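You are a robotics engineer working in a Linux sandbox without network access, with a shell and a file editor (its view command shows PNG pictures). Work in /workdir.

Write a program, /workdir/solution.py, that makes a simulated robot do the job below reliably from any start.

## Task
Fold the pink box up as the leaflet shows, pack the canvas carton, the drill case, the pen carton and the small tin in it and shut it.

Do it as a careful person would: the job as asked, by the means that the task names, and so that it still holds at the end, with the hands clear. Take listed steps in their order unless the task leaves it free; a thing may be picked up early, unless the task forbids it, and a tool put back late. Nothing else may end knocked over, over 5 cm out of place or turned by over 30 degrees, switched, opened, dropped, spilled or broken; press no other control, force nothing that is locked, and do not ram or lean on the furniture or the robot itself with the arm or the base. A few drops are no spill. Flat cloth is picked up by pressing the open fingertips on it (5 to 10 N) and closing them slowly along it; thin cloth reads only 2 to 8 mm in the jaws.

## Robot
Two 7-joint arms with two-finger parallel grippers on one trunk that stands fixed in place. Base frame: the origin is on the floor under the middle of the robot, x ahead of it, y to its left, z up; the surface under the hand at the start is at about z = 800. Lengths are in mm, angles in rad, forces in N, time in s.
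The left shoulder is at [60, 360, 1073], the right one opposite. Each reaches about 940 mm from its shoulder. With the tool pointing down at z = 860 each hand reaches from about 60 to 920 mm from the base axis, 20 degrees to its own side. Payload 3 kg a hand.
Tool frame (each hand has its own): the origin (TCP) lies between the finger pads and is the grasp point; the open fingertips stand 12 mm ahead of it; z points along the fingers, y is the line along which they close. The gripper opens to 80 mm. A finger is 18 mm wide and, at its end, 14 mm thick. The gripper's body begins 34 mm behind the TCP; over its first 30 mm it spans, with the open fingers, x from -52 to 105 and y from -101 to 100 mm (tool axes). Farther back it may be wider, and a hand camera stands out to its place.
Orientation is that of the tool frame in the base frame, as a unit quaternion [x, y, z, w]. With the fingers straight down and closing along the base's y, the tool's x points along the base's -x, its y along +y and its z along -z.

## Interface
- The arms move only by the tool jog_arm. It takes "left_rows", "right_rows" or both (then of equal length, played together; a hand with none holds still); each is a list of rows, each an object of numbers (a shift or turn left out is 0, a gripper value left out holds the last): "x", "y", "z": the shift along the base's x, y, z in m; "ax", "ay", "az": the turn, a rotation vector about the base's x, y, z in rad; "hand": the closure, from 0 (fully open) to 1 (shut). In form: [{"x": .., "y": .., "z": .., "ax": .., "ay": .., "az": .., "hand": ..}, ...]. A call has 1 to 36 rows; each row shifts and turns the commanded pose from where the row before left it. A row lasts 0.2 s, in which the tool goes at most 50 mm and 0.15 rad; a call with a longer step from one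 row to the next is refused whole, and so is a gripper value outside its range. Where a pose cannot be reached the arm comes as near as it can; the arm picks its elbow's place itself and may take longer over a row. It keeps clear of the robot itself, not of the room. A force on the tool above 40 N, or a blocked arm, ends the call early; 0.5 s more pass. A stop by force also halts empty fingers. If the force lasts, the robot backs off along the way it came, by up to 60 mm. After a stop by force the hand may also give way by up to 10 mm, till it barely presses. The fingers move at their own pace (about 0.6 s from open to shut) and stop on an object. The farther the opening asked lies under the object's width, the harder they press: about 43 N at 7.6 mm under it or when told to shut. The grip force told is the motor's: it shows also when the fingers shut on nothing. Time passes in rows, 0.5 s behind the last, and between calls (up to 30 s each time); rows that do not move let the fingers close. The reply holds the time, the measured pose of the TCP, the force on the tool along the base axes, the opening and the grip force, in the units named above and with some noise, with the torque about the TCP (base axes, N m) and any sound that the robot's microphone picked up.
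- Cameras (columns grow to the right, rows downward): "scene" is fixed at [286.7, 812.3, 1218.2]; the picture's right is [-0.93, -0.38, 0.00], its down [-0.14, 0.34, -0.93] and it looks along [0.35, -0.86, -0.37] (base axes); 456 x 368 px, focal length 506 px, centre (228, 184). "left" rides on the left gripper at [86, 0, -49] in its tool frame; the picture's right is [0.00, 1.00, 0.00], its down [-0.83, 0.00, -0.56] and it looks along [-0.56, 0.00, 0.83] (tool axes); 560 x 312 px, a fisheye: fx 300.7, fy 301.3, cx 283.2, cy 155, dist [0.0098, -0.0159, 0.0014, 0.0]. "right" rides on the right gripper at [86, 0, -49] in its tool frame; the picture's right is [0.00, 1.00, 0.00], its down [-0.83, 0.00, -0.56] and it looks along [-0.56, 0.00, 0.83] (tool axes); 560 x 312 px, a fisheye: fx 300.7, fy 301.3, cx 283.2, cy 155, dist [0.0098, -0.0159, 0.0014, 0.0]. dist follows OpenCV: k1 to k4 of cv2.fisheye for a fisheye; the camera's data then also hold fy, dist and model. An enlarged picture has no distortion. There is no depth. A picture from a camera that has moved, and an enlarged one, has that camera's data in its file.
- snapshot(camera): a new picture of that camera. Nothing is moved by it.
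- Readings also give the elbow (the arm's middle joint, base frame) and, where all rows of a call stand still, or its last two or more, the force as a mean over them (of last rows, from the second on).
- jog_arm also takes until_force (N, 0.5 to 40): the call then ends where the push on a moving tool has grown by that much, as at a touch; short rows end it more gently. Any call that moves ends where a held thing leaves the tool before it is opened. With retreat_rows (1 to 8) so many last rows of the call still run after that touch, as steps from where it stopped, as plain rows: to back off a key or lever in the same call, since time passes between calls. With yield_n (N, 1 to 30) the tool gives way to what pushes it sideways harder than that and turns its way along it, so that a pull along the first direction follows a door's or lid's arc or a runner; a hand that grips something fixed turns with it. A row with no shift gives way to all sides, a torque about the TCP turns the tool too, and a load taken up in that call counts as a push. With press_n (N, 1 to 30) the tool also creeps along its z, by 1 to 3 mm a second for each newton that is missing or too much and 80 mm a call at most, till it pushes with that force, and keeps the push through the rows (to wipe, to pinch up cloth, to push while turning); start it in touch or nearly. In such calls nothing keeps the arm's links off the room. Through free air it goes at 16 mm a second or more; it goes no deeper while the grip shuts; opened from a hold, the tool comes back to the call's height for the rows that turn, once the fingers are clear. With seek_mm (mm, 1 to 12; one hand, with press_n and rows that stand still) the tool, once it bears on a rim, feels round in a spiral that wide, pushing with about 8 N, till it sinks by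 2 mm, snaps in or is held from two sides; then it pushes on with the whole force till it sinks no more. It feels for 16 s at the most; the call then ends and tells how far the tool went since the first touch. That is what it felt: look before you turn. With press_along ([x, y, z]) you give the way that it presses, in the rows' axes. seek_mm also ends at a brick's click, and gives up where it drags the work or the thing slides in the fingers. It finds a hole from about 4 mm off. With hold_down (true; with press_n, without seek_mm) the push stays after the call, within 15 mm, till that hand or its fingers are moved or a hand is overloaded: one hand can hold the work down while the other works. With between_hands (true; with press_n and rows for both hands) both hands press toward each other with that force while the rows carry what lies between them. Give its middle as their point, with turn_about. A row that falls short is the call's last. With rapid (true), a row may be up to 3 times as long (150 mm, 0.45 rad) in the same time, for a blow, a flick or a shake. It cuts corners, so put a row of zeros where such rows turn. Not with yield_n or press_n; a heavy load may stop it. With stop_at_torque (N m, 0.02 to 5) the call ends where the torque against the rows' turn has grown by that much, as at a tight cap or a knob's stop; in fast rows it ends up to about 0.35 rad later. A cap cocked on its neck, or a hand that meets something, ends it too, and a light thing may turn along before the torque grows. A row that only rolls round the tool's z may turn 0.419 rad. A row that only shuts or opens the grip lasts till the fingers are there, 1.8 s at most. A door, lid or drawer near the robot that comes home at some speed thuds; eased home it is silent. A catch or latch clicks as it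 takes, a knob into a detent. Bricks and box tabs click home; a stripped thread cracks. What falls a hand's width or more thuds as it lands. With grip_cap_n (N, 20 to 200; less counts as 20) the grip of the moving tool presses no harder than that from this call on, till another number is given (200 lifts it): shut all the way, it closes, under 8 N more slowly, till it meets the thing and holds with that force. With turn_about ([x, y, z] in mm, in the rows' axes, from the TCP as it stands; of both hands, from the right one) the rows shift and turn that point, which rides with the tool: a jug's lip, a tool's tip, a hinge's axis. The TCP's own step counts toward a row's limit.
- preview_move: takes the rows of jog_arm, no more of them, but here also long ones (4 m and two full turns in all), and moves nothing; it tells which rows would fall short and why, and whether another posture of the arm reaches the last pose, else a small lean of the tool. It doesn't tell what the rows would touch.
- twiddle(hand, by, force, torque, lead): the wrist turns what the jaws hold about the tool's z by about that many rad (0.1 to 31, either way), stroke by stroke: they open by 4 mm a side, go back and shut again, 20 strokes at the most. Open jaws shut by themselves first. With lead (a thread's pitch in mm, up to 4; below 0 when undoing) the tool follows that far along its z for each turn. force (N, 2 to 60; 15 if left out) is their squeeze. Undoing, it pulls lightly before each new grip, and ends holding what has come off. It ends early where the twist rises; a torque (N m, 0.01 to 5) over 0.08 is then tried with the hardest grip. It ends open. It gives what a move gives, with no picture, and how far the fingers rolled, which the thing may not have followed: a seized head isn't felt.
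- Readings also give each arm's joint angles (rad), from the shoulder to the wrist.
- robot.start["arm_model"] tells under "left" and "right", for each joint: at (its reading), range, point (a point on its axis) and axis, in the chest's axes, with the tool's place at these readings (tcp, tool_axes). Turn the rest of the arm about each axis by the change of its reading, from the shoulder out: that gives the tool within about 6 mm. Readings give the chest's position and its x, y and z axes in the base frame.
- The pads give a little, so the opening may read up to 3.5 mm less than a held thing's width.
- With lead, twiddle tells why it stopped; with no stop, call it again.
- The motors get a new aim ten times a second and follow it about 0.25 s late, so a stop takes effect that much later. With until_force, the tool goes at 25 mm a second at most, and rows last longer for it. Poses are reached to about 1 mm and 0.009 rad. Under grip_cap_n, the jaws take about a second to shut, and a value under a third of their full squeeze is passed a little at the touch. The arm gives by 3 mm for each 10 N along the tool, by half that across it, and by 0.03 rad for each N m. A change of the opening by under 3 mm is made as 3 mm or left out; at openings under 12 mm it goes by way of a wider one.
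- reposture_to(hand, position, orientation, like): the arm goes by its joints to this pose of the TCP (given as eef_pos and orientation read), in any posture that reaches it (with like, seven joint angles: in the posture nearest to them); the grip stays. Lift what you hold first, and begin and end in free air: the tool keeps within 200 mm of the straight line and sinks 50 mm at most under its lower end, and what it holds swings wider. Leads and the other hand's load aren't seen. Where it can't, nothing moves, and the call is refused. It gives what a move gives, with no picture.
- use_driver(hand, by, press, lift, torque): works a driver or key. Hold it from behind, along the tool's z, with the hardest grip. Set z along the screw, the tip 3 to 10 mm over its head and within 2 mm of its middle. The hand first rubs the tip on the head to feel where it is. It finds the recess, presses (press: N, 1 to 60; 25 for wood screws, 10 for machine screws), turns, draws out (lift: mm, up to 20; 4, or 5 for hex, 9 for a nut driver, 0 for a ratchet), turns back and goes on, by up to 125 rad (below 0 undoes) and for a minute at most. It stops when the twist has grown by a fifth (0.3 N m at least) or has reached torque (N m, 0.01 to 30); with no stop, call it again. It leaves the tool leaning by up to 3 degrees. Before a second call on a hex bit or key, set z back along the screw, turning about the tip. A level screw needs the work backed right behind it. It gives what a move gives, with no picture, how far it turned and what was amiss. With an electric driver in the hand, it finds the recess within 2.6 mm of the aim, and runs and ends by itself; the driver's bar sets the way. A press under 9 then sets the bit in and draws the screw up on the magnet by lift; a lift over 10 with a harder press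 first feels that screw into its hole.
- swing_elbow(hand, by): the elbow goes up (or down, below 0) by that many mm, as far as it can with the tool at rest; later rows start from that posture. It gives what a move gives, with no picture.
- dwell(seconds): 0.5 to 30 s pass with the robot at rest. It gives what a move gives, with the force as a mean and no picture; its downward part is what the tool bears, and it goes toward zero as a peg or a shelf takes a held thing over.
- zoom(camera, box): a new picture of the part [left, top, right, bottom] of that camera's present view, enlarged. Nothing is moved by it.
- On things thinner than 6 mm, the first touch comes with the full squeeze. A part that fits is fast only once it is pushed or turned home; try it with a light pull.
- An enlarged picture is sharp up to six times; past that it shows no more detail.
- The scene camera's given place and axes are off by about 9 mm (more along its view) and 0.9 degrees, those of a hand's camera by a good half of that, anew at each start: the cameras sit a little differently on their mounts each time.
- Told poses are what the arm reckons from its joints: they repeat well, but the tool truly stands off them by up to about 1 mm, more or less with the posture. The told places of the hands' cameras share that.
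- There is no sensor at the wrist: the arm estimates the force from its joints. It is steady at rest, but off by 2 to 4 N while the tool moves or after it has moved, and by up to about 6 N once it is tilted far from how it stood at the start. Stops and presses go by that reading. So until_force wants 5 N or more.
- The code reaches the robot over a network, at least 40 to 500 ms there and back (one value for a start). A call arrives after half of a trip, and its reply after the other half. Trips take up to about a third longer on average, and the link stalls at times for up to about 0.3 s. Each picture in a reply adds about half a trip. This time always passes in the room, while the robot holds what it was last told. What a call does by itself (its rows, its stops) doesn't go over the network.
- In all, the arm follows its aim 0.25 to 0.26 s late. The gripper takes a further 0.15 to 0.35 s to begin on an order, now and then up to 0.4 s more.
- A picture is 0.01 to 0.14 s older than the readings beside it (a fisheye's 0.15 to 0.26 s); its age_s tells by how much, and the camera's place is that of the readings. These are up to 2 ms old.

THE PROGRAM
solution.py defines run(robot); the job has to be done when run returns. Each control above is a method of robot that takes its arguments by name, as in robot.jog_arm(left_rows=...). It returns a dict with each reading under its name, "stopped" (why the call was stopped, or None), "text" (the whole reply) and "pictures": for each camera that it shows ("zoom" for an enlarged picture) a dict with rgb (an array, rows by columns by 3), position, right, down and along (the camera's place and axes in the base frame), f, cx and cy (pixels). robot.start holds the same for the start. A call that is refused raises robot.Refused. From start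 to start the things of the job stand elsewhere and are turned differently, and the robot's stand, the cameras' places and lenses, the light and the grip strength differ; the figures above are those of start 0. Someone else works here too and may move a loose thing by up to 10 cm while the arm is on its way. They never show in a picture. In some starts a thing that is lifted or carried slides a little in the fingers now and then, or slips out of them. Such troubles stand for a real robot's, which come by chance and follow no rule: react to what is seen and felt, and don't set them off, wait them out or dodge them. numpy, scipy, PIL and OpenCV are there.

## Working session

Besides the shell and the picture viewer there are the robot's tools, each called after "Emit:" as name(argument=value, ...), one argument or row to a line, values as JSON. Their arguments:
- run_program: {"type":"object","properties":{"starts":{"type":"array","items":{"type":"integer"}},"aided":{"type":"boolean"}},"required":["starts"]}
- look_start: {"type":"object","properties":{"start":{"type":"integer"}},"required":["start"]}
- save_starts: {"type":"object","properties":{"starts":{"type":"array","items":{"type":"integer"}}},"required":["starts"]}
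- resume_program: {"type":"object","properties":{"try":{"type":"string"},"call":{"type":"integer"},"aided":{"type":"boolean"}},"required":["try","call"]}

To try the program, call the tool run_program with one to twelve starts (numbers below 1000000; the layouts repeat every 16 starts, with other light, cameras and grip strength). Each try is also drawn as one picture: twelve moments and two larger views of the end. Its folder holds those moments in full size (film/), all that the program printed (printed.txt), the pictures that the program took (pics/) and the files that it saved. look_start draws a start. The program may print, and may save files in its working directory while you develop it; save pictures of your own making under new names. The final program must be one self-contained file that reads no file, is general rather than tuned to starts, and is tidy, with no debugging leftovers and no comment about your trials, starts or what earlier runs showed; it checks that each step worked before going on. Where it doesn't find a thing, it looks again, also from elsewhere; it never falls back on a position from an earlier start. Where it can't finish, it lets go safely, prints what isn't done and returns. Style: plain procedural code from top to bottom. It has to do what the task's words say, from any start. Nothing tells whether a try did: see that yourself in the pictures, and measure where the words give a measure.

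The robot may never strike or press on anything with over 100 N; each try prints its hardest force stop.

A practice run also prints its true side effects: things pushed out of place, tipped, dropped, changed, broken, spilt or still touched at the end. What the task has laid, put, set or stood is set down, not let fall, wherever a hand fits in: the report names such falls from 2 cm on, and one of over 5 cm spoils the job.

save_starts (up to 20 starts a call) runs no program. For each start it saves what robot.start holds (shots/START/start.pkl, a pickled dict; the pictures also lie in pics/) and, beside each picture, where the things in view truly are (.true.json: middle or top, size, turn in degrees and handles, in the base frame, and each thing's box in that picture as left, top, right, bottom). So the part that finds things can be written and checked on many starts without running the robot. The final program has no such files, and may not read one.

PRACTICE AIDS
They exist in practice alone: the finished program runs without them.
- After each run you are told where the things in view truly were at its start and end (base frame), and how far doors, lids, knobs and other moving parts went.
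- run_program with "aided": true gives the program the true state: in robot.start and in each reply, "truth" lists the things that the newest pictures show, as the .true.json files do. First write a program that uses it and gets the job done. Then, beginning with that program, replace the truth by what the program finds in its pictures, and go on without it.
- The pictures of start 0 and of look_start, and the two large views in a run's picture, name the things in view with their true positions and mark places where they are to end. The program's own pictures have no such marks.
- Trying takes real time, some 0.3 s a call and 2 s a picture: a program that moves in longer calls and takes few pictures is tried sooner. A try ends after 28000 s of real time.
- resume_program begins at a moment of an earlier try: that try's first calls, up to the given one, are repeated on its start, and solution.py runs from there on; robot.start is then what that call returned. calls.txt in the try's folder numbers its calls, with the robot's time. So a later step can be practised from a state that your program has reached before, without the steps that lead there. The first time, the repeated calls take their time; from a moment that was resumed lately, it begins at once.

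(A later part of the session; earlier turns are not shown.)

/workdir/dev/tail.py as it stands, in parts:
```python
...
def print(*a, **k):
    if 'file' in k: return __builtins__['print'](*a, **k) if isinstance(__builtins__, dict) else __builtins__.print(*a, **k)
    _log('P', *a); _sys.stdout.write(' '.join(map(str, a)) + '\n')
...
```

```bash
cd /workdir && sed -n 110,230p src/c_vision.py; python - <<'E'
import ast,re
s=open('/workdir/solution.py').read(); t=ast.parse(s)
for n in t.body:
    names=[n.name] if isinstance(n,ast.FunctionDef) else [x.id for a in getattr(n,'targets',[]) for x in ast.walk(a) if isinstance(x,ast.Name)]
    for m in names:
        if len(re.findall(r'\b'+m+r'\b',s))<2: print('unused',m)
print(len(re.findall(r'\n\n\n\n',s)), re.findall(r'[^\n]\n\n?# -----',s))
E
```

```text
# ---------------------------------------------------------------- fitting a shape to pictures

def placed_faces(shape, state, eye):
    """The outline of each face on the side that the eye sees: points, outward directions, corner flags."""
    turn, base = rz(state['yaw']), np.array([state['x'], state['y'], S.table + state.get('z', 0)])
    faces = []
    for (points, outward, is_corner), axes, origin, half in shape(state):
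        axes, origin = turn @ axes, base + turn @ origin
        origin = origin + axes[:, 2] * half * np.sign((eye - origin) @ axes[:, 2])
        faces.append((origin + points @ axes.T, outward @ axes.T, is_corner))
    return faces


def silhouette(pic, shape, state):
    mask = np.zeros(pic['rgb'].shape[:2], np.uint8)
    for points, _, _ in placed_faces(shape, state, pic['position']):
        fill(mask, project(pic, points))
    return mask


def search(pic, sure, shape, state, reach, yaws, level, pitch):
    """The place and turn, within reach, at which the shape covers its colour best; and how well (0 to 1)."""
    eye = camera_pose(pic)[0]
    height = S.table + state.get('z', 0) + level
    centre = np.array([state['x'], state['y']])
    shadows = []
    for yaw in yaws:
        faces = placed_faces(shape, dict(state, yaw=yaw), eye)
        shadows.append([(eye + (p - eye) * ((height - eye[2]) / (p[:, 2:] - eye[2])))[:, :2] - centre
                        for p, _, _ in faces])
    n = int(max(np.abs(p).max() for polygons in shadows for p in polygons) / pitch) + 5
    m = np.ceil(np.array(reach) / pitch).astype(int)
    votes, _, _ = top_view(pic, (2 * sure - 1) * pic['clear'], centre, (n + m) * pitch, height, pitch)
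    best = (-np.inf, state)
    for yaw, polygons in zip(yaws, shadows):
        mask = np.zeros((2 * n + 1, 2 * n + 1), np.uint8)
        for polygon in polygons:
            fill(mask, polygon[:, ::-1] / pitch + n)
        rim = cv2.dilate(mask, np.ones((9, 9), np.uint8)) - mask
        template = mask.astype(np.float32) - rim * min(1, mask.sum() / rim.sum())
        scores = cv2.matchTemplate(votes, template.astype(np.float32), cv2.TM_CCORR) / np.abs(template).sum()
        i, j = np.unravel_index(np.argmax(scores), scores.shape)
        if scores[i, j] > best[0]:
            best = scores[i, j], dict(state, x=centre[0] + (i - m[0]) * pitch, y=centre[1] + (j - m[1]) * pitch, yaw=yaw)
    return best[1], best[0]


def find_edges(pic, strength, shape, state, reach):
    """For the points on the shape's silhouette: which they are, their normals and where the colour ends."""
    faces = placed_faces(shape, state, pic['position'])
    points, outward, is_corner = (np.concatenate(part) for part in zip(*faces))
    pixels = project(pic, points)
    along = np.concatenate([np.roll(p, -1, 0) - p for p, _, _ in faces])
    tangent = project(pic, points + 0.2 * along) - pixels
    normal = tangent[:, ::-1] * [1, -1] / np.maximum(np.linalg.norm(tangent, axis=1), 1e-6)[:, None]
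    normal *= np.sign(np.sum(normal * (project(pic, points + outward) - pixels), 1))[:, None]
    steps = np.arange(-reach - 2, reach + 2.01, 0.5)
    lines = pixels[:, None] + steps[None, :, None] * normal[:, None]
    inside = sample(silhouette(pic, shape, state).astype(np.float32), lines)
    edge_on = np.zeros(strength.shape, np.uint8)
    for (rim, out, _), (_, _, _, thickness) in zip(faces, shape(state)):
        if thickness and abs(unit(np.cross(rim[1] - rim[0], out[0])) @ unit(rim.mean(0) - pic['position'])) < 0.16:
            fill(edge_on, project(pic, rim))
    edge_on = sample(cv2.dilate(edge_on, np.ones((3, 3), np.uint8)).astype(np.float32), pixels[:, None])[:, 0] > 0.1
    usable = (~is_corner & ~edge_on & (sample(pic['clear'], lines).min(1) > 0.9)
              & (inside[:, steps >= 2].max(1) < 0.5) & (inside[:, np.abs(steps + 2.5) < 0.6].min(1) > 0.5))
    profile = sample(strength, lines)
    drop = (profile[:, :-4] - profile[:, 4:])
    peak = np.argmax(drop[:, 2:-2], 1) + 2
    window = np.clip(peak[:, None] + np.arange(-3, 4), 0, drop.shape[1] - 1)
    weight = np.maximum(np.take_along_axis(drop, window, 1), 0) ** 2 + 1e-9
    offset = np.sum(weight * steps[window + 2], 1) / weight.sum(1)
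    found = usable & (drop.max(1) > 8)
    return np.flatnonzero(found), normal[found], pixels[found] + offset[found, None] * normal[found], usable.sum()


def fit(views, shape, state, spread, reaches=(8, 4, 3, 3)):
    """Move the shape till its silhouette lies on the colour's edges in all views (picture, strength).

    spread names what may change and by about how much: entries of the state, or the six numbers
    of a camera's mount as (hand, index).  Returns the state and the share of the outline that fits.
    """
    state = dict(state, swell=state.get('swell', 0.))
    spread = dict(spread, swell=0.5)
    names = list(spread)
    sigma = np.array([spread[name] for name in names])

    def unpack(values):
        trial, mounts = dict(state), {hand: S.mount[hand].copy() for hand in HANDS}
        for name, value in zip(names, values):
            if isinstance(name, tuple):
                mounts[name[0]][name[1]] = value
            else:
                trial[name] = value
        return trial, mounts

    def misses(values):
        trial, mounts = unpack(values)
        parts = []
        for (pic, _), (index, normal, seen, _) in zip(views, edges):
            points = np.concatenate([p for p, _, _ in placed_faces(shape, trial, pic['position'])])[index]
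            parts.append(np.sum((project(pic, points, mounts[pic['hand']]) - seen) * normal, 1) + trial['swell'])
        return np.concatenate(parts)

    prior = np.array([S.mount[n[0]][n[1]] if isinstance(n, tuple) else state[n] for n in names], float)
    values = prior.copy()
    for reach in reaches:
        edges = [find_edges(pic, strength, shape, state, reach) for pic, strength in views]
        miss = misses(values)
        slope = np.stack([(misses(values + step) - miss) / 0.05 for step in 0.05 * np.eye(len(names))], 1)
        change = np.zeros(len(names))
        for scale in np.geomspace(reach, reach / 5, 6):
            weight = 1 / (1 + ((miss + slope @ change) / scale) ** 2) ** 2
            normal_matrix = slope.T @ (slope * weight[:, None]) + np.diag(sigma ** -2.)
            change = -np.linalg.solve(normal_matrix, slope.T @ (weight * miss) + (values - prior) / sigma ** 2)
        values += change
        state, S.mount = unpack(values)
    return state, np.sum(np.abs(miss + slope @ change) < 1.2) / max(20, sum(e[3] for e in edges))

0 []
```

```bash
cd /workdir && wc -l solution.py src/*.py && awk 'length>120 {print FILENAME": "FNR": "$0}' src/*.py && cat dev/build.py
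```

```text
  1597 solution.py
    59 src/a_head.py
    84 src/b_model.py
   228 src/c_vision.py
   100 src/d_find.py
   205 src/e_motion.py
   430 src/f_fold.py
   314 src/g_pack.py
   138 src/h_lid.py
    41 src/z_run.py
  3196 total
src/c_vision.py: 153:             best = scores[i, j], dict(state, x=centre[0] + (i - m[0]) * pitch, y=centre[1] + (j - m[1]) * pitch, yaw=yaw)
src/f_fold.py: 277:     move({'left': [two_fingers(tip, (58, -10, -20), 80, 25) for tip in ((57, 222, 20), (57, 215, -25), (57, 196, -25))]})
src/f_fold.py: 408:     move({'right': [pad_at(x, z, 0, 0, 17)[:2] for x, z in ((-30, 9), (-27, 18), (-17, 33), (-2, 43), (8, 60))]}, step=8)
src/h_lid.py: 42:     return on_lid(90, lid, 163.2) + 1.5 * backward(lid + 90) + 24 * backward(lid + flap) + 1.5 * backward(lid + flap - 90)
"""build.py final | dev [first last state_run]"""
import sys,glob,re
s=''.join(open(f).read() for f in sorted(glob.glob('/workdir/src/*.py')))
s=re.sub(r'\n{4,}','\n\n\n',s)
if sys.argv[1]=='dev':
    a=sys.argv[2:]+['0','99',''][len(sys.argv)-2:]
    s+=f"\n_FIRST, _LAST, _STATE = {a[0]}, {a[1]}, '{a[2]}'\n"+open('/workdir/dev/tail.py').read()
import os
if os.environ.get('EXP'): s+=open(os.environ['EXP']).read()
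open('/workdir/solution.py','w').write(s); compile(s,'s','exec')
```

```bash
cd /workdir && sed -n 1,480p solution.py
```

```text
"""Fold the pink mailer box, pack the four things in it and shut it.

Lengths are in mm and angles in degrees.  The box frame has its origin on the table under the
middle of the box's floor, +Y toward the front wall, +X toward the left side wall and +Z up.
"""
import re
from types import SimpleNamespace

import cv2
import numpy as np
from scipy.ndimage import binary_fill_holes
from scipy.spatial.transform import Rotation

UP = np.array([0., 0., 1.])
DOWN = np.diag([-1., 1., -1.])
HANDS = ('left', 'right')
SIDE = {'left': 1, 'right': -1}
SHOULDER = {'left': np.array([60., 360.]), 'right': np.array([60., -360.])}
GRIP_HEIGHT, CARRY_HEIGHT = 21, 30

S = SimpleNamespace()


def rot(axis, deg):
    return Rotation.from_rotvec(np.radians(deg) * np.asarray(axis, float)).as_matrix()


def rx(deg):
    return rot((1, 0, 0), deg)


def ry(deg):
    return rot((0, 1, 0), deg)


def rz(deg):
    return rot((0, 0, 1), deg)


def cos(deg):
    return np.cos(np.radians(deg))


def sin(deg):
    return np.sin(np.radians(deg))


def heading(v):
    return np.degrees(np.arctan2(v[1], v[0]))


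def wrap(deg, period=360):
    return (deg + period / 2) % period - period / 2


def unit(v):
    v = np.asarray(v, float)
    return v / np.linalg.norm(v)


# ---------------------------------------------------------------- the shapes of the things

def mirrored(half):
    return half + [(-x, y) for x, y in reversed(half)]


def box_panels():
    """name: (parent, a point of the crease, the way outward from it, outline), all as they lie flat."""
    panels = {
        'floor': (None, None, None, mirrored([(91.5, -86.5), (91.5, 86.5)])),
        'front wall': ('floor', (0, 86.5), (0, 1), mirrored([(91.5, 86.5), (91.5, 139.7)])),
        'wall top': ('front wall', (0, 139.7), (0, 1), mirrored([(88.5, 139.7), (88.5, 146.3)])),
        'inner wall': ('wall top', (0, 146.3), (0, 1), mirrored(
            [(88.5, 146.3), (85.5, 198), (67, 198), (65, 201), (33, 201), (31, 198)])),
        'back wall': ('floor', (0, -86.5), (0, -1), mirrored([(91.5, -139.8), (91.5, -86.5)])),
        'lid': ('back wall', (0, -139.8), (0, -1), mirrored([(88, -303), (88, -139.8)])),
        'flap': ('lid', (0, -303), (0, -1), mirrored([(70.5, -347), (82.5, -303)])),
    }
    wing = [(86.7, -146.5), (94, -147), (105, -154), (118.5, -171), (131.5, -194), (131.5, -279), (86.7, -296)]
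    ear = [(94, 83.3), (142.7, 83.3), (142.7, 123), (133, 143.3), (94, 143.3)]
    for side, s in SIDE.items():
        wall = [(91.5, -83.3), (144.7, -83.3), (144.7, 83.3), (91.5, 83.3)]
        panels[side + ' wall'] = ('floor', (s * 91.5, 0), (s, 0), [(s * x, y) for x, y in wall])
        panels[side + ' wing'] = ('lid', (s * 86.7, 0), (s, 0), [(s * x, y) for x, y in wing])
        for end, e in (('front', 1), ('back', -1)):
            panels[f'{side} {end} ear'] = (side + ' wall', (0, e * 83.3), (0, e), [(s * x, e * y) for x, y in ear])
    return panels


def outline_points(corners, spacing):
    """Points along a closed outline, and at each the direction that leads out of it."""
    corners = np.array(corners, float)
    ahead = np.roll(corners, -1, 0)
    sense = np.sign(np.sum(corners[:, 0] * ahead[:, 1] - corners[:, 1] * ahead[:, 0]))
    points, outward, is_corner = [], [], []
    for a, b in zip(corners, ahead):
        n = int(np.ceil(np.linalg.norm(b - a) / spacing))
        along = unit(b - a)
        for i in range(n):
            points.append(np.r_[a + (b - a) * i / n, 0])
            outward.append([sense * along[1], -sense * along[0], 0])
            is_corner.append(i == 0)
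    return np.array(points), np.array(outward), np.array(is_corner)


PANELS = box_panels()
OUTLINES = {name: outline_points(panel[3], 6) for name, panel in PANELS.items()}


def box_faces(state):
    """The panels as they stand: (outline, axes, origin, half thickness) in the box frame."""
    frames = {}
    for name, (parent, crease, outward, _) in PANELS.items():
        if parent is None:
            frames[name] = np.eye(3), 1.5 * UP
            continue
        axes, origin = frames[parent]
        fold = rot((outward[1], -outward[0], 0), state[name])
        crease = np.r_[crease, 0]
        frames[name] = axes @ fold, origin + axes @ (crease - fold @ crease)
    return [(OUTLINES[name], axes, origin, 1.5) for name, (axes, origin) in frames.items()]


def rectangle(a, b):
    return outline_points(mirrored([(a / 2, -b / 2), (a / 2, b / 2)]), 4)


def carton_faces(length, width, height):
    faces = [(rectangle(length, width), np.eye(3), height * UP, 0)]
    for s in (1, -1):
        faces.append((rectangle(length, height), rx(90), np.array([0, s * width / 2, height / 2]), 0))
        faces.append((rectangle(height, width), ry(90), np.array([s * length / 2, 0, height / 2]), 0))
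    return faces


def disc(radius):
    return outline_points([(radius * cos(a), radius * sin(a)) for a in range(0, 360, 30)], 3)


def level_face(outline, height):
    return [(outline, np.eye(3), height * UP, 0)]


# ---------------------------------------------------------------- cameras

def camera_pose(pic, mount=None):
    """The camera's place and axes, put right by what is known of its mount."""
    mount = S.mount[pic['hand']] if mount is None else mount
    axes = np.c_[pic['right'], pic['down'], pic['along']]
    return pic['position'] + axes @ mount[:3], axes @ Rotation.from_rotvec(np.radians(mount[3:])).as_matrix()


def project(pic, points, mount=None):
    place, axes = camera_pose(pic, mount)
    x, y, z = ((np.atleast_2d(points) - place) @ axes).T
    r = np.maximum(np.hypot(x, y), 1e-9)
    t = np.minimum(np.arctan2(r, z), 1.6)
    k = pic['dist']
    scale = t * (1 + k[0] * t ** 2 + k[1] * t ** 4 + k[2] * t ** 6 + k[3] * t ** 8) / r
    return np.c_[pic['cx'] + pic['f'] * x * scale, pic['cy'] + pic['fy'] * y * scale]


def sample(image, pixels):
    pixels = pixels.astype(np.float32)
    return cv2.remap(image, pixels[..., 0], pixels[..., 1], cv2.INTER_LINEAR, borderValue=0)


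def fill(image, polygon, value=1):
    cv2.fillPoly(image, [np.round(np.clip(polygon, -4000, 4000) * 8).astype(np.int32)], value, shift=3)


def clear_of_hands(pic):
    """1 where neither hand hides the view."""
    hidden = np.zeros(pic['rgb'].shape[:2], np.uint8)
    for hand in HANDS:
        tcp, axes = measured(hand)
        gap = S.reply[hand + '_gripper_width'] / 2
        parts = [[(x, s * (gap + y), z) for x in (-12, 14) for z, thick in ((17, 17), (-16, 24), (-45, 40))
                  for y in (-2, thick)] for s in (1, -1)]
        if hand != pic['hand']:
            parts.append([(x, y, z) for x in (-35, 35) for y in (-104, 104) for z in (-32, -130)])
            parts.append([(x, y, z) for x in (-55, 110) for y in (-45, 45) for z in (-32, -220)])
        for part in parts:
            points = tcp + np.array(part) @ axes.T
            if np.min((points - pic['position']) @ pic['along']) > 5:
                fill(hidden, cv2.convexHull(project(pic, points).astype(np.float32))[:, 0])
    return 1 - cv2.dilate(hidden, np.ones((9, 9), np.uint8)).astype(np.float32)


def top_view(pic, image, centre, half, height, pitch):
    """The image as it falls on a level plane; rows run along x and columns along y."""
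    xs = centre[0] + np.arange(-half[0], half[0] + 1e-6, pitch)
    ys = centre[1] + np.arange(-half[1], half[1] + 1e-6, pitch)
    x, y = np.meshgrid(xs, ys, indexing='ij')
    pixels = project(pic, np.c_[x.ravel(), y.ravel(), np.full(x.size, height)])
    return sample(image, pixels.reshape(x.shape + (2,))), xs, ys


# ---------------------------------------------------------------- colours

def channels(pic):
    return np.moveaxis(cv2.GaussianBlur(pic['rgb'].astype(np.float32), (0, 0), 0.7), 2, 0)


def ramp(value, low, high):
    return np.clip((value - low) / (high - low), 0, 1)


def closed(sure):
    """Print and specks on a coloured face count as that colour."""
    sure = cv2.morphologyEx(sure, cv2.MORPH_CLOSE, np.ones((5, 5), np.uint8))
    return np.maximum(sure, binary_fill_holes(sure > 0.5) & (sure <= 0.5))


def pink(pic):
    """Like each colour below: how strong it is at each pixel, and how sure it is to be there (0 to 1)."""
    r, g, b = channels(pic)
    strength = (r - g) + 0.7 * (b - g)
    return strength, ramp(strength, 14, 30) * ramp(strength / (r + 10), 0.10, 0.18) * ramp(b / (r + 1), 0.45, 0.58)


def green(pic):
    r, g, b = channels(pic)
    strength = g - np.maximum(r, b)
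    return strength, closed(ramp(strength / (g + 15), 0.04, 0.14))


def blue(pic):
    r, g, b = channels(pic)
    glare = ramp(b, 190, 225) * ramp(b - r, -6, 0)
    return b - 0.8 * r, closed(np.maximum(ramp((b - np.maximum(r, 0.9 * g)) / (b + 15), 0.12, 0.22), glare))


def yellow(pic):
    r, g, b = channels(pic)
    strength = np.minimum(r, g) - b
    return strength, ramp(strength / (r + 30), 0.25, 0.4)


def rainbow(pic):
    rgb = channels(pic)
    strength = 100 * (rgb.max(0) - rgb.min(0)) / (rgb.max(0) + 20)
    return strength, closed(ramp(strength, 28, 42))


def crimson(pic):
    r, g, b = channels(pic)
    strength = 100 * (r - g) / (r + 25)
    return strength, closed(ramp(strength, 38, 50) * ramp((b - g) / (np.abs(r - g) + 1), 0.0, 0.1))


# ---------------------------------------------------------------- fitting a shape to pictures

def placed_faces(shape, state, eye):
    """The outline of each face on the side that the eye sees: points, outward directions, corner flags."""
    turn, base = rz(state['yaw']), np.array([state['x'], state['y'], S.table + state.get('z', 0)])
    faces = []
    for (points, outward, is_corner), axes, origin, half in shape(state):
        axes, origin = turn @ axes, base + turn @ origin
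        origin = origin + axes[:, 2] * half * np.sign((eye - origin) @ axes[:, 2])
        faces.append((origin + points @ axes.T, outward @ axes.T, is_corner))
    return faces


def silhouette(pic, shape, state):
    mask = np.zeros(pic['rgb'].shape[:2], np.uint8)
    for points, _, _ in placed_faces(shape, state, pic['position']):
        fill(mask, project(pic, points))
    return mask


def search(pic, sure, shape, state, reach, yaws, level, pitch):
    """The place and turn, within reach, at which the shape covers its colour best; and how well (0 to 1)."""
    eye = camera_pose(pic)[0]
    height = S.table + state.get('z', 0) + level
    centre = np.array([state['x'], state['y']])
    shadows = []
    for yaw in yaws:
        faces = placed_faces(shape, dict(state, yaw=yaw), eye)
        shadows.append([(eye + (p - eye) * ((height - eye[2]) / (p[:, 2:] - eye[2])))[:, :2] - centre
                        for p, _, _ in faces])
    n = int(max(np.abs(p).max() for polygons in shadows for p in polygons) / pitch) + 5
    m = np.ceil(np.array(reach) / pitch).astype(int)
    votes, _, _ = top_view(pic, (2 * sure - 1) * pic['clear'], centre, (n + m) * pitch, height, pitch)
    best = (-np.inf, state)
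    for yaw, polygons in zip(yaws, shadows):
        mask = np.zeros((2 * n + 1, 2 * n + 1), np.uint8)
        for polygon in polygons:
            fill(mask, polygon[:, ::-1] / pitch + n)
        rim = cv2.dilate(mask, np.ones((9, 9), np.uint8)) - mask
        template = mask.astype(np.float32) - rim * min(1, mask.sum() / rim.sum())
        scores = cv2.matchTemplate(votes, template.astype(np.float32), cv2.TM_CCORR) / np.abs(template).sum()
        i, j = np.unravel_index(np.argmax(scores), scores.shape)
        if scores[i, j] > best[0]:
            best = scores[i, j], dict(state, x=centre[0] + (i - m[0]) * pitch, y=centre[1] + (j - m[1]) * pitch, yaw=yaw)
    return best[1], best[0]


def find_edges(pic, strength, shape, state, reach):
    """For the points on the shape's silhouette: which they are, their normals and where the colour ends."""
    faces = placed_faces(shape, state, pic['position'])
    points, outward, is_corner = (np.concatenate(part) for part in zip(*faces))
    pixels = project(pic, points)
    along = np.concatenate([np.roll(p, -1, 0) - p for p, _, _ in faces])
    tangent = project(pic, points + 0.2 * along) - pixels
    normal = tangent[:, ::-1] * [1, -1] / np.maximum(np.linalg.norm(tangent, axis=1), 1e-6)[:, None]
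    normal *= np.sign(np.sum(normal * (project(pic, points + outward) - pixels), 1))[:, None]
    steps = np.arange(-reach - 2, reach + 2.01, 0.5)
    lines = pixels[:, None] + steps[None, :, None] * normal[:, None]
    inside = sample(silhouette(pic, shape, state).astype(np.float32), lines)
    edge_on = np.zeros(strength.shape, np.uint8)
    for (rim, out, _), (_, _, _, thickness) in zip(faces, shape(state)):
        if thickness and abs(unit(np.cross(rim[1] - rim[0], out[0])) @ unit(rim.mean(0) - pic['position'])) < 0.16:
            fill(edge_on, project(pic, rim))
    edge_on = sample(cv2.dilate(edge_on, np.ones((3, 3), np.uint8)).astype(np.float32), pixels[:, None])[:, 0] > 0.1
    usable = (~is_corner & ~edge_on & (sample(pic['clear'], lines).min(1) > 0.9)
              & (inside[:, steps >= 2].max(1) < 0.5) & (inside[:, np.abs(steps + 2.5) < 0.6].min(1) > 0.5))
    profile = sample(strength, lines)
    drop = (profile[:, :-4] - profile[:, 4:])
    peak = np.argmax(drop[:, 2:-2], 1) + 2
    window = np.clip(peak[:, None] + np.arange(-3, 4), 0, drop.shape[1] - 1)
    weight = np.maximum(np.take_along_axis(drop, window, 1), 0) ** 2 + 1e-9
    offset = np.sum(weight * steps[window + 2], 1) / weight.sum(1)
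    found = usable & (drop.max(1) > 8)
    return np.flatnonzero(found), normal[found], pixels[found] + offset[found, None] * normal[found], usable.sum()


def fit(views, shape, state, spread, reaches=(8, 4, 3, 3)):
    """Move the shape till its silhouette lies on the colour's edges in all views (picture, strength).

    spread names what may change and by about how much: entries of the state, or the six numbers
    of a camera's mount as (hand, index).  Returns the state and the share of the outline that fits.
    """
    state = dict(state, swell=state.get('swell', 0.))
    spread = dict(spread, swell=0.5)
    names = list(spread)
    sigma = np.array([spread[name] for name in names])

    def unpack(values):
        trial, mounts = dict(state), {hand: S.mount[hand].copy() for hand in HANDS}
        for name, value in zip(names, values):
            if isinstance(name, tuple):
                mounts[name[0]][name[1]] = value
            else:
                trial[name] = value
        return trial, mounts

    def misses(values):
        trial, mounts = unpack(values)
        parts = []
        for (pic, _), (index, normal, seen, _) in zip(views, edges):
            points = np.concatenate([p for p, _, _ in placed_faces(shape, trial, pic['position'])])[index]
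            parts.append(np.sum((project(pic, points, mounts[pic['hand']]) - seen) * normal, 1) + trial['swell'])
        return np.concatenate(parts)

    prior = np.array([S.mount[n[0]][n[1]] if isinstance(n, tuple) else state[n] for n in names], float)
    values = prior.copy()
    for reach in reaches:
        edges = [find_edges(pic, strength, shape, state, reach) for pic, strength in views]
        miss = misses(values)
        slope = np.stack([(misses(values + step) - miss) / 0.05 for step in 0.05 * np.eye(len(names))], 1)
        change = np.zeros(len(names))
        for scale in np.geomspace(reach, reach / 5, 6):
            weight = 1 / (1 + ((miss + slope @ change) / scale) ** 2) ** 2
            normal_matrix = slope.T @ (slope * weight[:, None]) + np.diag(sigma ** -2.)
            change = -np.linalg.solve(normal_matrix, slope.T @ (weight * miss) + (values - prior) / sigma ** 2)
        values += change
        state, S.mount = unpack(values)
    return state, np.sum(np.abs(miss + slope @ change) < 1.2) / max(20, sum(e[3] for e in edges))


# ---------------------------------------------------------------- finding things in a picture

# seen: the faces that show the thing's colour; edged: those whose edges are sharp enough to measure.
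# slot: where in the box it is let down; shove: how far it is then pushed toward a side wall;
# grip: how far from its middle it is held; least: the poorest match that counts in the shade of the tray.
ITEMS = {
    'drill case': SimpleNamespace(
        length=85, width=52, height=20, colour=rainbow, seen=level_face(rectangle(74, 41.5), 20),
        edged=level_face(rectangle(74, 41.5), 20), slot=(30, 24), shove=23, grip=0, least=0.48),
    'small tin': SimpleNamespace(
        length=45, width=45, height=19, colour=crimson, seen=level_face(disc(15.2), 19),
        edged=level_face(disc(15.2), 19), slot=(33, -50), shove=25, grip=0, least=0.46),
    'pen carton': SimpleNamespace(
        length=125, width=26, height=18, colour=blue, seen=carton_faces(125, 26, 18),
        edged=level_face(rectangle(125, 26), 18), slot=(-43, -4), shove=-23, grip=0, least=0.35),
    'canvas carton': SimpleNamespace(
        length=130, width=45, height=20, colour=green, seen=carton_faces(130, 45, 20),
        edged=carton_faces(130, 45, 20), slot=(-9, -6), shove=0, grip=26, least=0.3),
}


def find_item(pic, name, near, reach, z=0., least=0.48):
    """Place and turn of a thing that lies z over the table within reach of a point, or None."""
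    item = ITEMS[name]
    state = dict(x=near[0], y=near[1], yaw=0., z=z)
    yaws = np.arange(0, 180, 6) if item.length > item.width else [0.]
    if name == 'drill case':
        stripe = level_face(rectangle(18, 41.5), item.height)
        state, score = search(pic, yellow(pic)[1], lambda _: stripe, state, reach, yaws, item.height, 2)
        if score < 0.45:
            return None
        reach, yaws = (16, 16), state['yaw'] + np.arange(-12, 13, 4)
    strength, sure = item.colour(pic)
    state, score = search(pic, sure, lambda _: item.seen, state, reach, yaws, item.height, 2)
    if score < least:
        return None
    state, _ = fit([(pic, strength)], lambda _: item.edged, state, dict(x=2, y=2, yaw=3), (4, 3, 3))
    return dict(state, score=score)


def find_table_edge(pics, near):
    """The table's front edge as (x at near's y, slope): the light line that stays put between views."""
    ridges, counts = 0, 0
    for pic in pics:
        grey = np.log(channels(pic).mean(0) + 12)
        free = pic['clear'] * (cv2.dilate(pink(pic)[1], np.ones((7, 7), np.uint8)) < 0.3)
        top, xs, ys = top_view(pic, grey, (near[0] - 190, near[1]), (160, 450), S.table, 2)
        seen = top_view(pic, free.astype(np.float32), (near[0] - 190, near[1]), (160, 450), S.table, 2)[0]
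        seen = cv2.erode(seen, np.ones((9, 1), np.uint8), borderValue=0) > 0.9
        top = cv2.blur(top, (9, 1))
        ridge = np.clip(top - np.roll(top, 3, 0), 0, 0.3) + np.clip(top - np.roll(top, -3, 0), -0.05, 0.15)
        ridges, counts = ridges + ridge * seen, counts + seen
    best = (-np.inf, None, None)
    for slope in np.arange(-0.08, 0.081, 0.004):
        rows = np.clip(np.arange(len(xs))[:, None] + np.round(slope * (ys - near[1]) / 2).astype(int), 0, len(xs) - 1)
        score = np.take_along_axis(ridges, rows, 0).sum(1) / (np.take_along_axis(counts, rows, 0).sum(1) + 150)
        if score.max() > best[0]:
            best = score.max(), xs[np.argmax(score)], slope
    return best


def find_leaflet(pic, edge):
    """The x of the standing leaflet's front foot and the y of its right end, or None."""
    grey = channels(pic).mean(0)
    light = (grey > max(70, 0.55 * np.percentile(grey, 98))) & (pink(pic)[1] < 0.5)
    top, xs, ys = top_view(pic, light * pic['clear'], (edge + 230, 80), (110, 340), S.table, 2)
    top = cv2.morphologyEx((top > 0.5).astype(np.uint8), cv2.MORPH_OPEN, np.ones((3, 3), np.uint8))
    _, labels, stats, _ = cv2.connectedComponentsWithStats(top)
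    if len(stats) < 2 or stats[1:, cv2.CC_STAT_WIDTH].max() < 100:
        return None
    sheet = labels == 1 + np.argmax(stats[1:, cv2.CC_STAT_WIDTH])
    foot = np.median(xs[np.argmax(sheet, 0)][sheet.any(0)])
    return foot, ys[sheet[(xs > foot - 4) & (xs < foot + 30)].any(0)].min()


def find_box(pic, guesses, unknown):
    """Fit the box to a picture, beginning with the likeliest of the states guessed.

    unknown gives for some creases all the angles to be tried; other bent ones may be a little off.
    Returns the state and the share of its outline that fits.
    """
    strength, sure = pink(pic)
    votes = (2 * sure - 1) * pic['clear']
    state = max(guesses, key=lambda guess: np.sum(votes * silhouette(pic, box_faces, guess)))
    loose = [name for name in PANELS if name != 'floor' and state[name] > 10]
    near, score = search(pic, sure, box_faces, state, (18, 18), state['yaw'] + np.arange(-4, 5, 2), 3, 3)
    if score < 0.8 * pic['clear'][silhouette(pic, box_faces, near) > 0].mean():
        far, far_score = search(pic, sure, box_faces, state, (150, 150), state['yaw'] + np.arange(-45, 46, 3), 3, 4)
        if far_score > score + 0.04:
            near = far
    state = fit([(pic, strength)], box_faces, near, dict(x=5, y=5, yaw=2), (6, 4))[0]
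    for _ in range(2 if len(unknown) > 1 else 1):
        for name, angles in unknown.items():
            scores = [np.sum(votes * silhouette(pic, box_faces, {**state, name: a})) - abs(a - state[name])
                      for a in angles]
            state[name] = float(angles[np.argmax(scores)])
    spread = {'x': 5, 'y': 5, 'yaw': 2, **{name: 1.5 for name in loose}, **{name: 5 for name in unknown}}
    return fit([(pic, strength)], box_faces, state, spread, (5, 4, 3))


# ---------------------------------------------------------------- moving the hands

PARK = {'left': np.array([400., 450., 1100.]), 'right': np.array([460., -500., 1100.])}
EASY_POSTURE = [0, 0, 0, 2.25, 0, 1, 0]
RIGHT_ELBOW_OUT = [-1.6, 0.5, 1.4, 2.5, -0.2, 0.45, -2.75]


def measured(hand):
    return np.array(S.reply[hand + '_eef_pos'], float), Rotation.from_quat(S.reply[hand + '_orientation']).as_matrix()
```

```bash
cd /workdir && sed -n 480,880p solution.py
```

```text
    return np.array(S.reply[hand + '_eef_pos'], float), Rotation.from_quat(S.reply[hand + '_orientation']).as_matrix()


def opening(hand):
    return S.reply[hand + '_gripper_width']


def force(hand):
    return np.array(S.reply[hand + '_wrist_force'], float)


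def closure(width):
    return float(np.clip(1 - width / 80, 0, 1))


def between(start, way, step, turn):
    """The poses, one a row, that lead from start through the waypoints (position, axes[, opening])."""
    poses = []
    p0, r0 = start
    for p1, r1, *width in way:
        spin = Rotation.from_matrix(r1 @ r0.T).as_rotvec()
        n = int(max(1, np.ceil(np.linalg.norm(p1 - p0) / step), np.ceil(np.linalg.norm(spin) / turn)))
        for t in np.arange(1, n + 1) / n:
            poses.append((p0 + t * (p1 - p0), Rotation.from_rotvec(t * spin).as_matrix() @ r0, *width))
        p0, r0 = p1, r1
    return poses


def rows_for(start, poses):
    rows = []
    for (p0, r0, *_), (p1, r1, *width) in zip([start] + poses, poses):
        numbers = np.r_[(p1 - p0) / 1000, Rotation.from_matrix(r1 @ r0.T).as_rotvec()]
        rows.append(dict(zip(('x', 'y', 'z', 'ax', 'ay', 'az'), map(float, numbers))))
        if width:
            rows[-1]['hand'] = closure(width[0])
    return rows


def move(ways, step=30, turn=0.12, exact=True, **options):
    """Lead the hands through their waypoints, {hand: [...]}.  Returns whether a touch asked for ended it."""
    plans = {hand: between(S.aim[hand], way, step, turn) for hand, way in ways.items()}
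    count = max(map(len, plans.values()))
    plans = {hand: plan + [plan[-1][:2]] * (count - len(plan)) for hand, plan in plans.items()}
    for first in range(0, count, 36):
        part = {hand: plan[first:first + 36] for hand, plan in plans.items()}
        S.reply = S.robot.jog_arm(**{hand + '_rows': rows_for(S.aim[hand], part[hand]) for hand in part}, **options)
        S.aim.update({hand: part[hand][-1][:2] for hand in part})
        S.clicks += S.reply['text'].count('click')
        why = S.reply['stopped']
        short = re.search(r'short by ([\d.]+) mm and ([\d.]+) rad', S.reply['text'])
        if why is None and short and (float(short.group(1)) > 3 or float(short.group(2)) > 0.08):
            why = 'the arm falls short'
        if why is None:
            continue
        aims, S.aim = S.aim, {hand: measured(hand) for hand in HANDS}
        if 'as was asked' in why:
            return True
        if 'falls short' in why and not exact:
            return False
        if 'left the tool' not in why or S.load:
            raise RuntimeError(why)
        # A springy panel has slid off a finger, which does no harm: go on from that row.
        row = re.search(r'row (\d+)', S.reply['text'])
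        done = first + (int(row.group(1)) - 1 if row else 0)
        rest = {hand: plans[hand][done:] if hand in plans else [aims[hand]] for hand in HANDS}
        return move(rest, step * 1.01, min(turn * 1.01, 0.149), exact, **options)
    return False


def shift(hand, by, **options):
    position, axes = S.aim[hand]
    return move({hand: [(position + np.asarray(by, float), axes)]}, **options)


def set_jaws(hand, width, **options):
    move({hand: [(*S.aim[hand], width)]}, **options)


def hand_yaw(axes):
    """The hand's turn about the vertical, counted through the range that the wrist has."""
    return wrap(heading(-axes[:, 0]) - 45) + 45


def half_turned(first, second):
    """The upright hand midway between two of its turns, on the side that the wrist can pass."""
    return rz((hand_yaw(first) + hand_yaw(second)) / 2) @ DOWN


def travel(hand, position, axes, *width, step=45):
    """Go through free air to a pose, and see that the hand has got there."""
    for _ in range(3):
        here, turned = S.aim[hand]
        way = [(position, axes, *width)]
        if abs(hand_yaw(axes) - hand_yaw(turned)) > 120:
            way.insert(0, ((here + position) / 2, half_turned(turned, axes), *width))
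        move({hand: way + [(position, axes)]}, step=step, turn=0.148, exact=False)
        here, turned = measured(hand)
        off, askew = np.linalg.norm(here - position), Rotation.from_matrix(turned @ axes.T).magnitude()
        if off > 1.5 or askew > 0.015:
            S.aim[hand] = here, turned
        if off < 4 and askew < 0.04:
            return True
    return False


def approach(hand, position, axes, *width, step=45):
    if not travel(hand, position, axes, *width, step=step):
        raise RuntimeError(f'the {hand} hand does not reach its place')


def take_posture(hand, like):
    """With the hand where it is, bring the arm into the posture nearest to these joint angles."""
    position, axes = S.aim[hand]
    try:
        S.reply = S.robot.reposture_to(hand=hand, position=position.tolist(), like=like,
                                       orientation=Rotation.from_matrix(axes).as_quat().tolist())
    except S.robot.Refused as trouble:
        print(f'The {hand} arm keeps its posture: {trouble}')
    S.aim[hand] = measured(hand)


def park(hand):
    """Take a free hand out of the way, and bring its arm back into an easy posture."""
    here, axes = S.aim[hand]
    if here[2] < S.table + 200:
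        move({hand: [(np.r_[here[:2], S.table + 200], axes)]}, step=45, exact=False)
    travel(hand, PARK[hand], DOWN, 80)
    if abs(S.reply[hand + '_joint angles'][2]) > 0.3:
        take_posture(hand, EASY_POSTURE)


def back_off(hand):
    """Let go of whatever card the hand has, and draw it out the way it points."""
    S.holding.discard(hand)
    S.aim[hand] = here, axes = measured(hand)
    set_jaws(hand, max(opening(hand), 36))
    move({hand: [(here - 40 * axes[:, 2], axes), (here - 40 * axes[:, 2] + 70 * UP, axes)]}, step=20, exact=False)


def attempt(what, hands, action, is_done, tries=3):
    """Do a step till the check finds it done."""
    for _ in range(tries):
        try:
            action()
        except RuntimeError as trouble:
            print(f'{what}: {trouble}')
            for hand in hands:
                back_off(hand)
        if is_done():
            return
    raise RuntimeError(f'could not {what}')


# ---------------------------------------------------------------- looking

def box_axes():
    return rz(S.box['yaw'])


def world(point):
    """A point of the box frame in the base frame."""
    return np.array([S.box['x'], S.box['y'], S.table]) + box_axes() @ np.asarray(point, float)


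def in_box(point):
    return box_axes().T @ (point - world((0, 0, 0)))


def take_picture(hand):
    pic = dict(S.robot.snapshot(camera=hand)['pictures'][hand], hand=hand)
    pic['clear'] = clear_of_hands(pic)
    return pic


def look_at(hand, target, yaw=0, distance=400, tilt=15):
    """A picture from that far off; with a tilt of 34 degrees the camera looks straight down."""
    axes = rz(yaw) @ ry(tilt) @ DOWN
    travel(hand, target - axes @ (distance * np.array([-0.56, 0, 0.83]) + [86, 0, -49]), axes, 80)
    return take_picture(hand)


def see_box(unknown=None, hand='right', at=(0, -60, 0), distance=400, tilt=15, guesses=({},)):
    """Look at the box and bring its place and its creases' angles up to date."""
    for yaw, farther in ((0, 0), (-25 * SIDE[hand], 40), (0, 110)):
        pic = look_at(hand, world(at), yaw, distance + farther, tilt)
        state, share = find_box(pic, [{**S.box, **guess} for guess in guesses], unknown or {})
        if share > 0.55:
            S.box = state
            return pic
    raise RuntimeError('the box is not to be seen')


def crease_within(name, low, high, **view):
    see_box({name: np.arange(0, 131, 4)}, **view)
    return low <= S.box[name] <= high


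# ---------------------------------------------------------------- first look round

def find_blank():
    """Search the table for the flat blank."""
    flat = {name: 0. for name in PANELS if name != 'floor'}
    for x, y in ((420, -380), (520, -250), (520, -520), (380, -100)):
        travel('right', np.array([x, y, 1130.]), DOWN, 80)
        pic = take_picture('right')
        state, score = search(pic, pink(pic)[1], box_faces, dict(flat, x=x + 250., y=float(y)), (260, 300),
                              np.arange(-180, 180, 4), 3, 5)
        if score > 0.6:
            S.box = fit([(pic, pink(pic)[0])], box_faces, state, dict(x=20, y=20, yaw=5), (10, 6, 4))[0]
            return pic
    raise RuntimeError('the pink box is not to be seen')


def mount_spread(hand):
    return {(hand, i): 8 if i < 3 else 0.7 for i in range(6)}


def feel_table():
    """The table's height, from a touch on the blank's floor."""
    spot = world((30, 0, 15.3))
    approach('right', spot + 30 * UP, DOWN, 0)
    if shift('right', -50 * UP, step=5, until_force=7):
        S.table = measured('right')[0][2] - 15.5
    shift('right', 60 * UP)


def calibrate_right():
    """The blank, seen from several sides, shows how the camera sits on the hand."""
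    for _ in range(3):
        S.mount['right'] = np.zeros(6)
        find_blank()
        feel_table()
        pics = [find_blank()]
        pics += [look_at('right', world((0, -70, 0)), yaw, distance, tilt)
                 for yaw, distance, tilt in ((70, 400, 10), (0, 300, 5), (-70, 400, 10))]
        S.box, share = fit([(pic, pink(pic)[0]) for pic in pics], box_faces, S.box,
                           {'x': 30, 'y': 30, 'yaw': 10, **mount_spread('right')}, (16, 10, 6, 4, 3, 3))
        if share > 0.85:
            return pics[0]
    raise RuntimeError("the right hand's pictures do not agree")


def survey():
    """Calibrate, find the table's edge, the leaflet and the four things, and choose where to work."""
    park('left')
    overview = calibrate_right()
    for x, y in ((450, -50), (420, 20), (480, -120)):
        travel('right', np.array([x, y, 1130.]), DOWN, 80)
        pic = take_picture('right')
        score, edge, slope = find_table_edge([overview, pic], (S.box['x'], S.box['y']))
        S.leaflet = find_leaflet(pic, edge)
        if score > 0.14 and S.leaflet:
            break
    else:
        raise RuntimeError("the table's edge or the leaflet is not to be seen")
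    S.edge = edge + slope * (-270 - S.box['y'])
    found = {name: find_item(pic, name, (S.edge + 110, 80), (130, 330)) for name in ITEMS}
    S.items = {name: state for name, state in found.items() if state}
    nearest = min([item_corners(name, state)[:, 1].min() for name, state in S.items.items()] + [S.leaflet[1] + 20])
    S.lane = min(-270, nearest - 165)
    S.free_y = min(nearest, S.leaflet[1])


# ---------------------------------------------------------------- laying the blank at the table's edge

def drag_blank(spot, by, twist):
    """Press the open fingertips on the blank at a spot, and drag it by a shift and a twist."""
    yaw = wrap(S.box['yaw'] + twist / 2, 180) - twist / 2
    start, axes = world((*spot, 15.3)), rz(yaw) @ DOWN
    approach('right', start + 40 * UP, axes, 80)
    move({'right': [(start + 3 * UP, axes)]})
    pressed = start - (10 if twist else 7.5) * UP
    move({'right': [(pressed, axes)]}, step=6)
    if abs(measured('right')[0][2] - start[2]) < 2:
        move({'right': [(pressed + np.r_[by, 0], rz(twist) @ axes)]}, step=7, turn=0.08)
    shift('right', 40 * UP, step=15)


def lay_blank():
    """Turn the blank, well away from the other things, till its front part hangs over the table's edge."""
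    middle, pivot = (0, -75), (-85, -113.5)
    goal = np.array([S.edge + 3, S.lane])
    turning_place = np.array([S.edge + 85, min(S.free_y - 385, S.lane - 85)])
    for _ in range(24):
        see_box()
        twist = wrap(90 - S.box['yaw'])
        miss = goal - world((0, 0, 0))[:2]
        if np.linalg.norm(miss) < 6 and abs(twist) < 2.5:
            return
        spot, now = pivot, world((*pivot, 0))[:2]
        by = (turning_place if abs(twist) > 35 else goal + (rz(90) @ (*pivot, 0))[:2]) - now
        if abs(twist) > 35 and (by[1] < -35 or abs(by[0]) > 40):
            spot, twist = middle, 0
            by[0] = np.clip(by[0], -max(40, -by[1] / 2), max(40, -by[1] / 2))
        by *= 1.1 * min(1, 90 / np.linalg.norm(by))
        try:
            drag_blank(spot, by, np.clip(1.2 * twist, -25, 25))
        except RuntimeError as trouble:
            print(f'drag the blank: {trouble}')
            back_off('right')
    raise RuntimeError("could not lay the blank at the table's edge")


def calibrate_left():
    for _ in range(3):
        see_box()
        park('right')
        S.mount['left'] = np.zeros(6)
        pics = [look_at('left', world((130, -30, 0)), yaw, distance, tilt)
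                for yaw, distance, tilt in ((-50, 360, 0), (0, 330, 10))]
        share = fit([(pic, pink(pic)[0]) for pic in pics], box_faces, S.box, mount_spread('left'),
                    (16, 10, 6, 4, 3, 3))[1]
        park('left')
        if share > 0.8:
            return
    raise RuntimeError("the left hand's pictures do not agree")


# ---------------------------------------------------------------- folding a panel that hangs over the edge

def clamp_and_fold(name, crease, length, top):
    """Take the panel by its free edge, swing it well past upright so that the crease sets, and let go."""
    hinge, outward = world((*crease, 1.5)), box_axes() @ (*PANELS[name][2], 0)
    side = np.sign(np.cross(UP, outward) @ (1, -0.3, 0))

    def on_panel(angle, radius):
        along, across = outward * cos(angle) + UP * sin(angle), UP * cos(angle) - outward * sin(angle)
        return hinge + radius * along, np.c_[np.cross(side * across, -along), side * across, -along]

    radius = length - 0.7
    begin = S.box[name]
    if begin < 14:
        # The jaws come slanting, as the hand's body has no room for more, and wedge the edge between them.
        begin, wedge = 30, 11
        axes = on_panel(begin, 0)[1]
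        bite = hinge + length * outward - 1.5 * UP + side * axes[:, 1] * wedge / 2 + 0.7 * axes[:, 2]
        approach('right', bite + 40 * outward + 90 * UP, axes, 50)
        move({'right': [(bite + 35 * outward + 10 * UP, axes), (bite, axes)]}, step=35)
        set_jaws('right', wedge + 2)
    else:
        begin = max(begin, 30)
        position, axes = on_panel(begin, radius + 40)
        approach('right', position + 60 * UP, axes, 50)
        move({'right': [(position, axes)]})
    move({'right': [on_panel(begin, radius)]}, step=10)
    set_jaws('right', 0)
    if opening('right') < 1:
        raise RuntimeError('the jaws have missed the card')
    move({'right': [on_panel(a, radius) for a in np.linspace(begin, top, 14)[1:]]}, turn=0.148)
    move({'right': [on_panel(a, radius) for a in np.linspace(top, 75, 8)[1:]]}, turn=0.148)
    set_jaws('right', 30)
    position, axes = S.aim['right']
    move({'right': [(position - 40 * axes[:, 2], axes), (position + 90 * UP, on_panel(90, radius)[1])]})
    S.box[name] = 65.


def fold_panel(name, crease, length, top):
    attempt(f'fold the {name}', ['right'], lambda: clamp_and_fold(name, crease, length, top),
            lambda: crease_within(name, 50, 100, at=(0, min(crease[1] + 110, -40), 0)))


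def fold_side_walls():
    see_box()
    for side in ('right', 'left'):
        fold_panel(side + ' wall', (SIDE[side] * 91.5, 68), 53.25, 130)


# ---------------------------------------------------------------- ears

def leaning(side, lean):
    """Hand axes for a side wall: the jaws across it, the hand leaning outward, the camera toward the front."""
    return box_axes() @ ry(SIDE[side] * lean) @ rz(-90) @ DOWN


def wall_pose(side, y, angle, radius=46, spin=0):
    position = world((SIDE[side] * (91.5 + radius * cos(angle)), y, 1.5 + radius * sin(angle)))
    return position, leaning(side, 90 - angle) @ rz(spin)


def hold_wall(side, y, radius=46, spin=0, posture=None):
    """The hand of that side takes hold of its side wall."""
    position, axes = wall_pose(side, y, np.clip(S.box[side + ' wall'], 66, 90), radius, spin)
    approach(side, position - 45 * axes[:, 2] + 50 * UP, axes, 50)
    if posture:
        take_posture(side, posture)
    move({side: [(position - 45 * axes[:, 2], axes), (position, axes)]}, step=25)
    set_jaws(side, 0)
    if not 1 < opening(side) < 5:
        back_off(side)
        raise RuntimeError(f'the {side} hand has missed its wall')
    S.holding.add(side)


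def release_wall(hand):
    if hand in S.holding:
        S.holding.discard(hand)
        set_jaws(hand, 40)
        position, axes = S.aim[hand]
        move({hand: [(position - 40 * axes[:, 2], axes), (position - 40 * axes[:, 2] + 50 * UP, axes)]})
```

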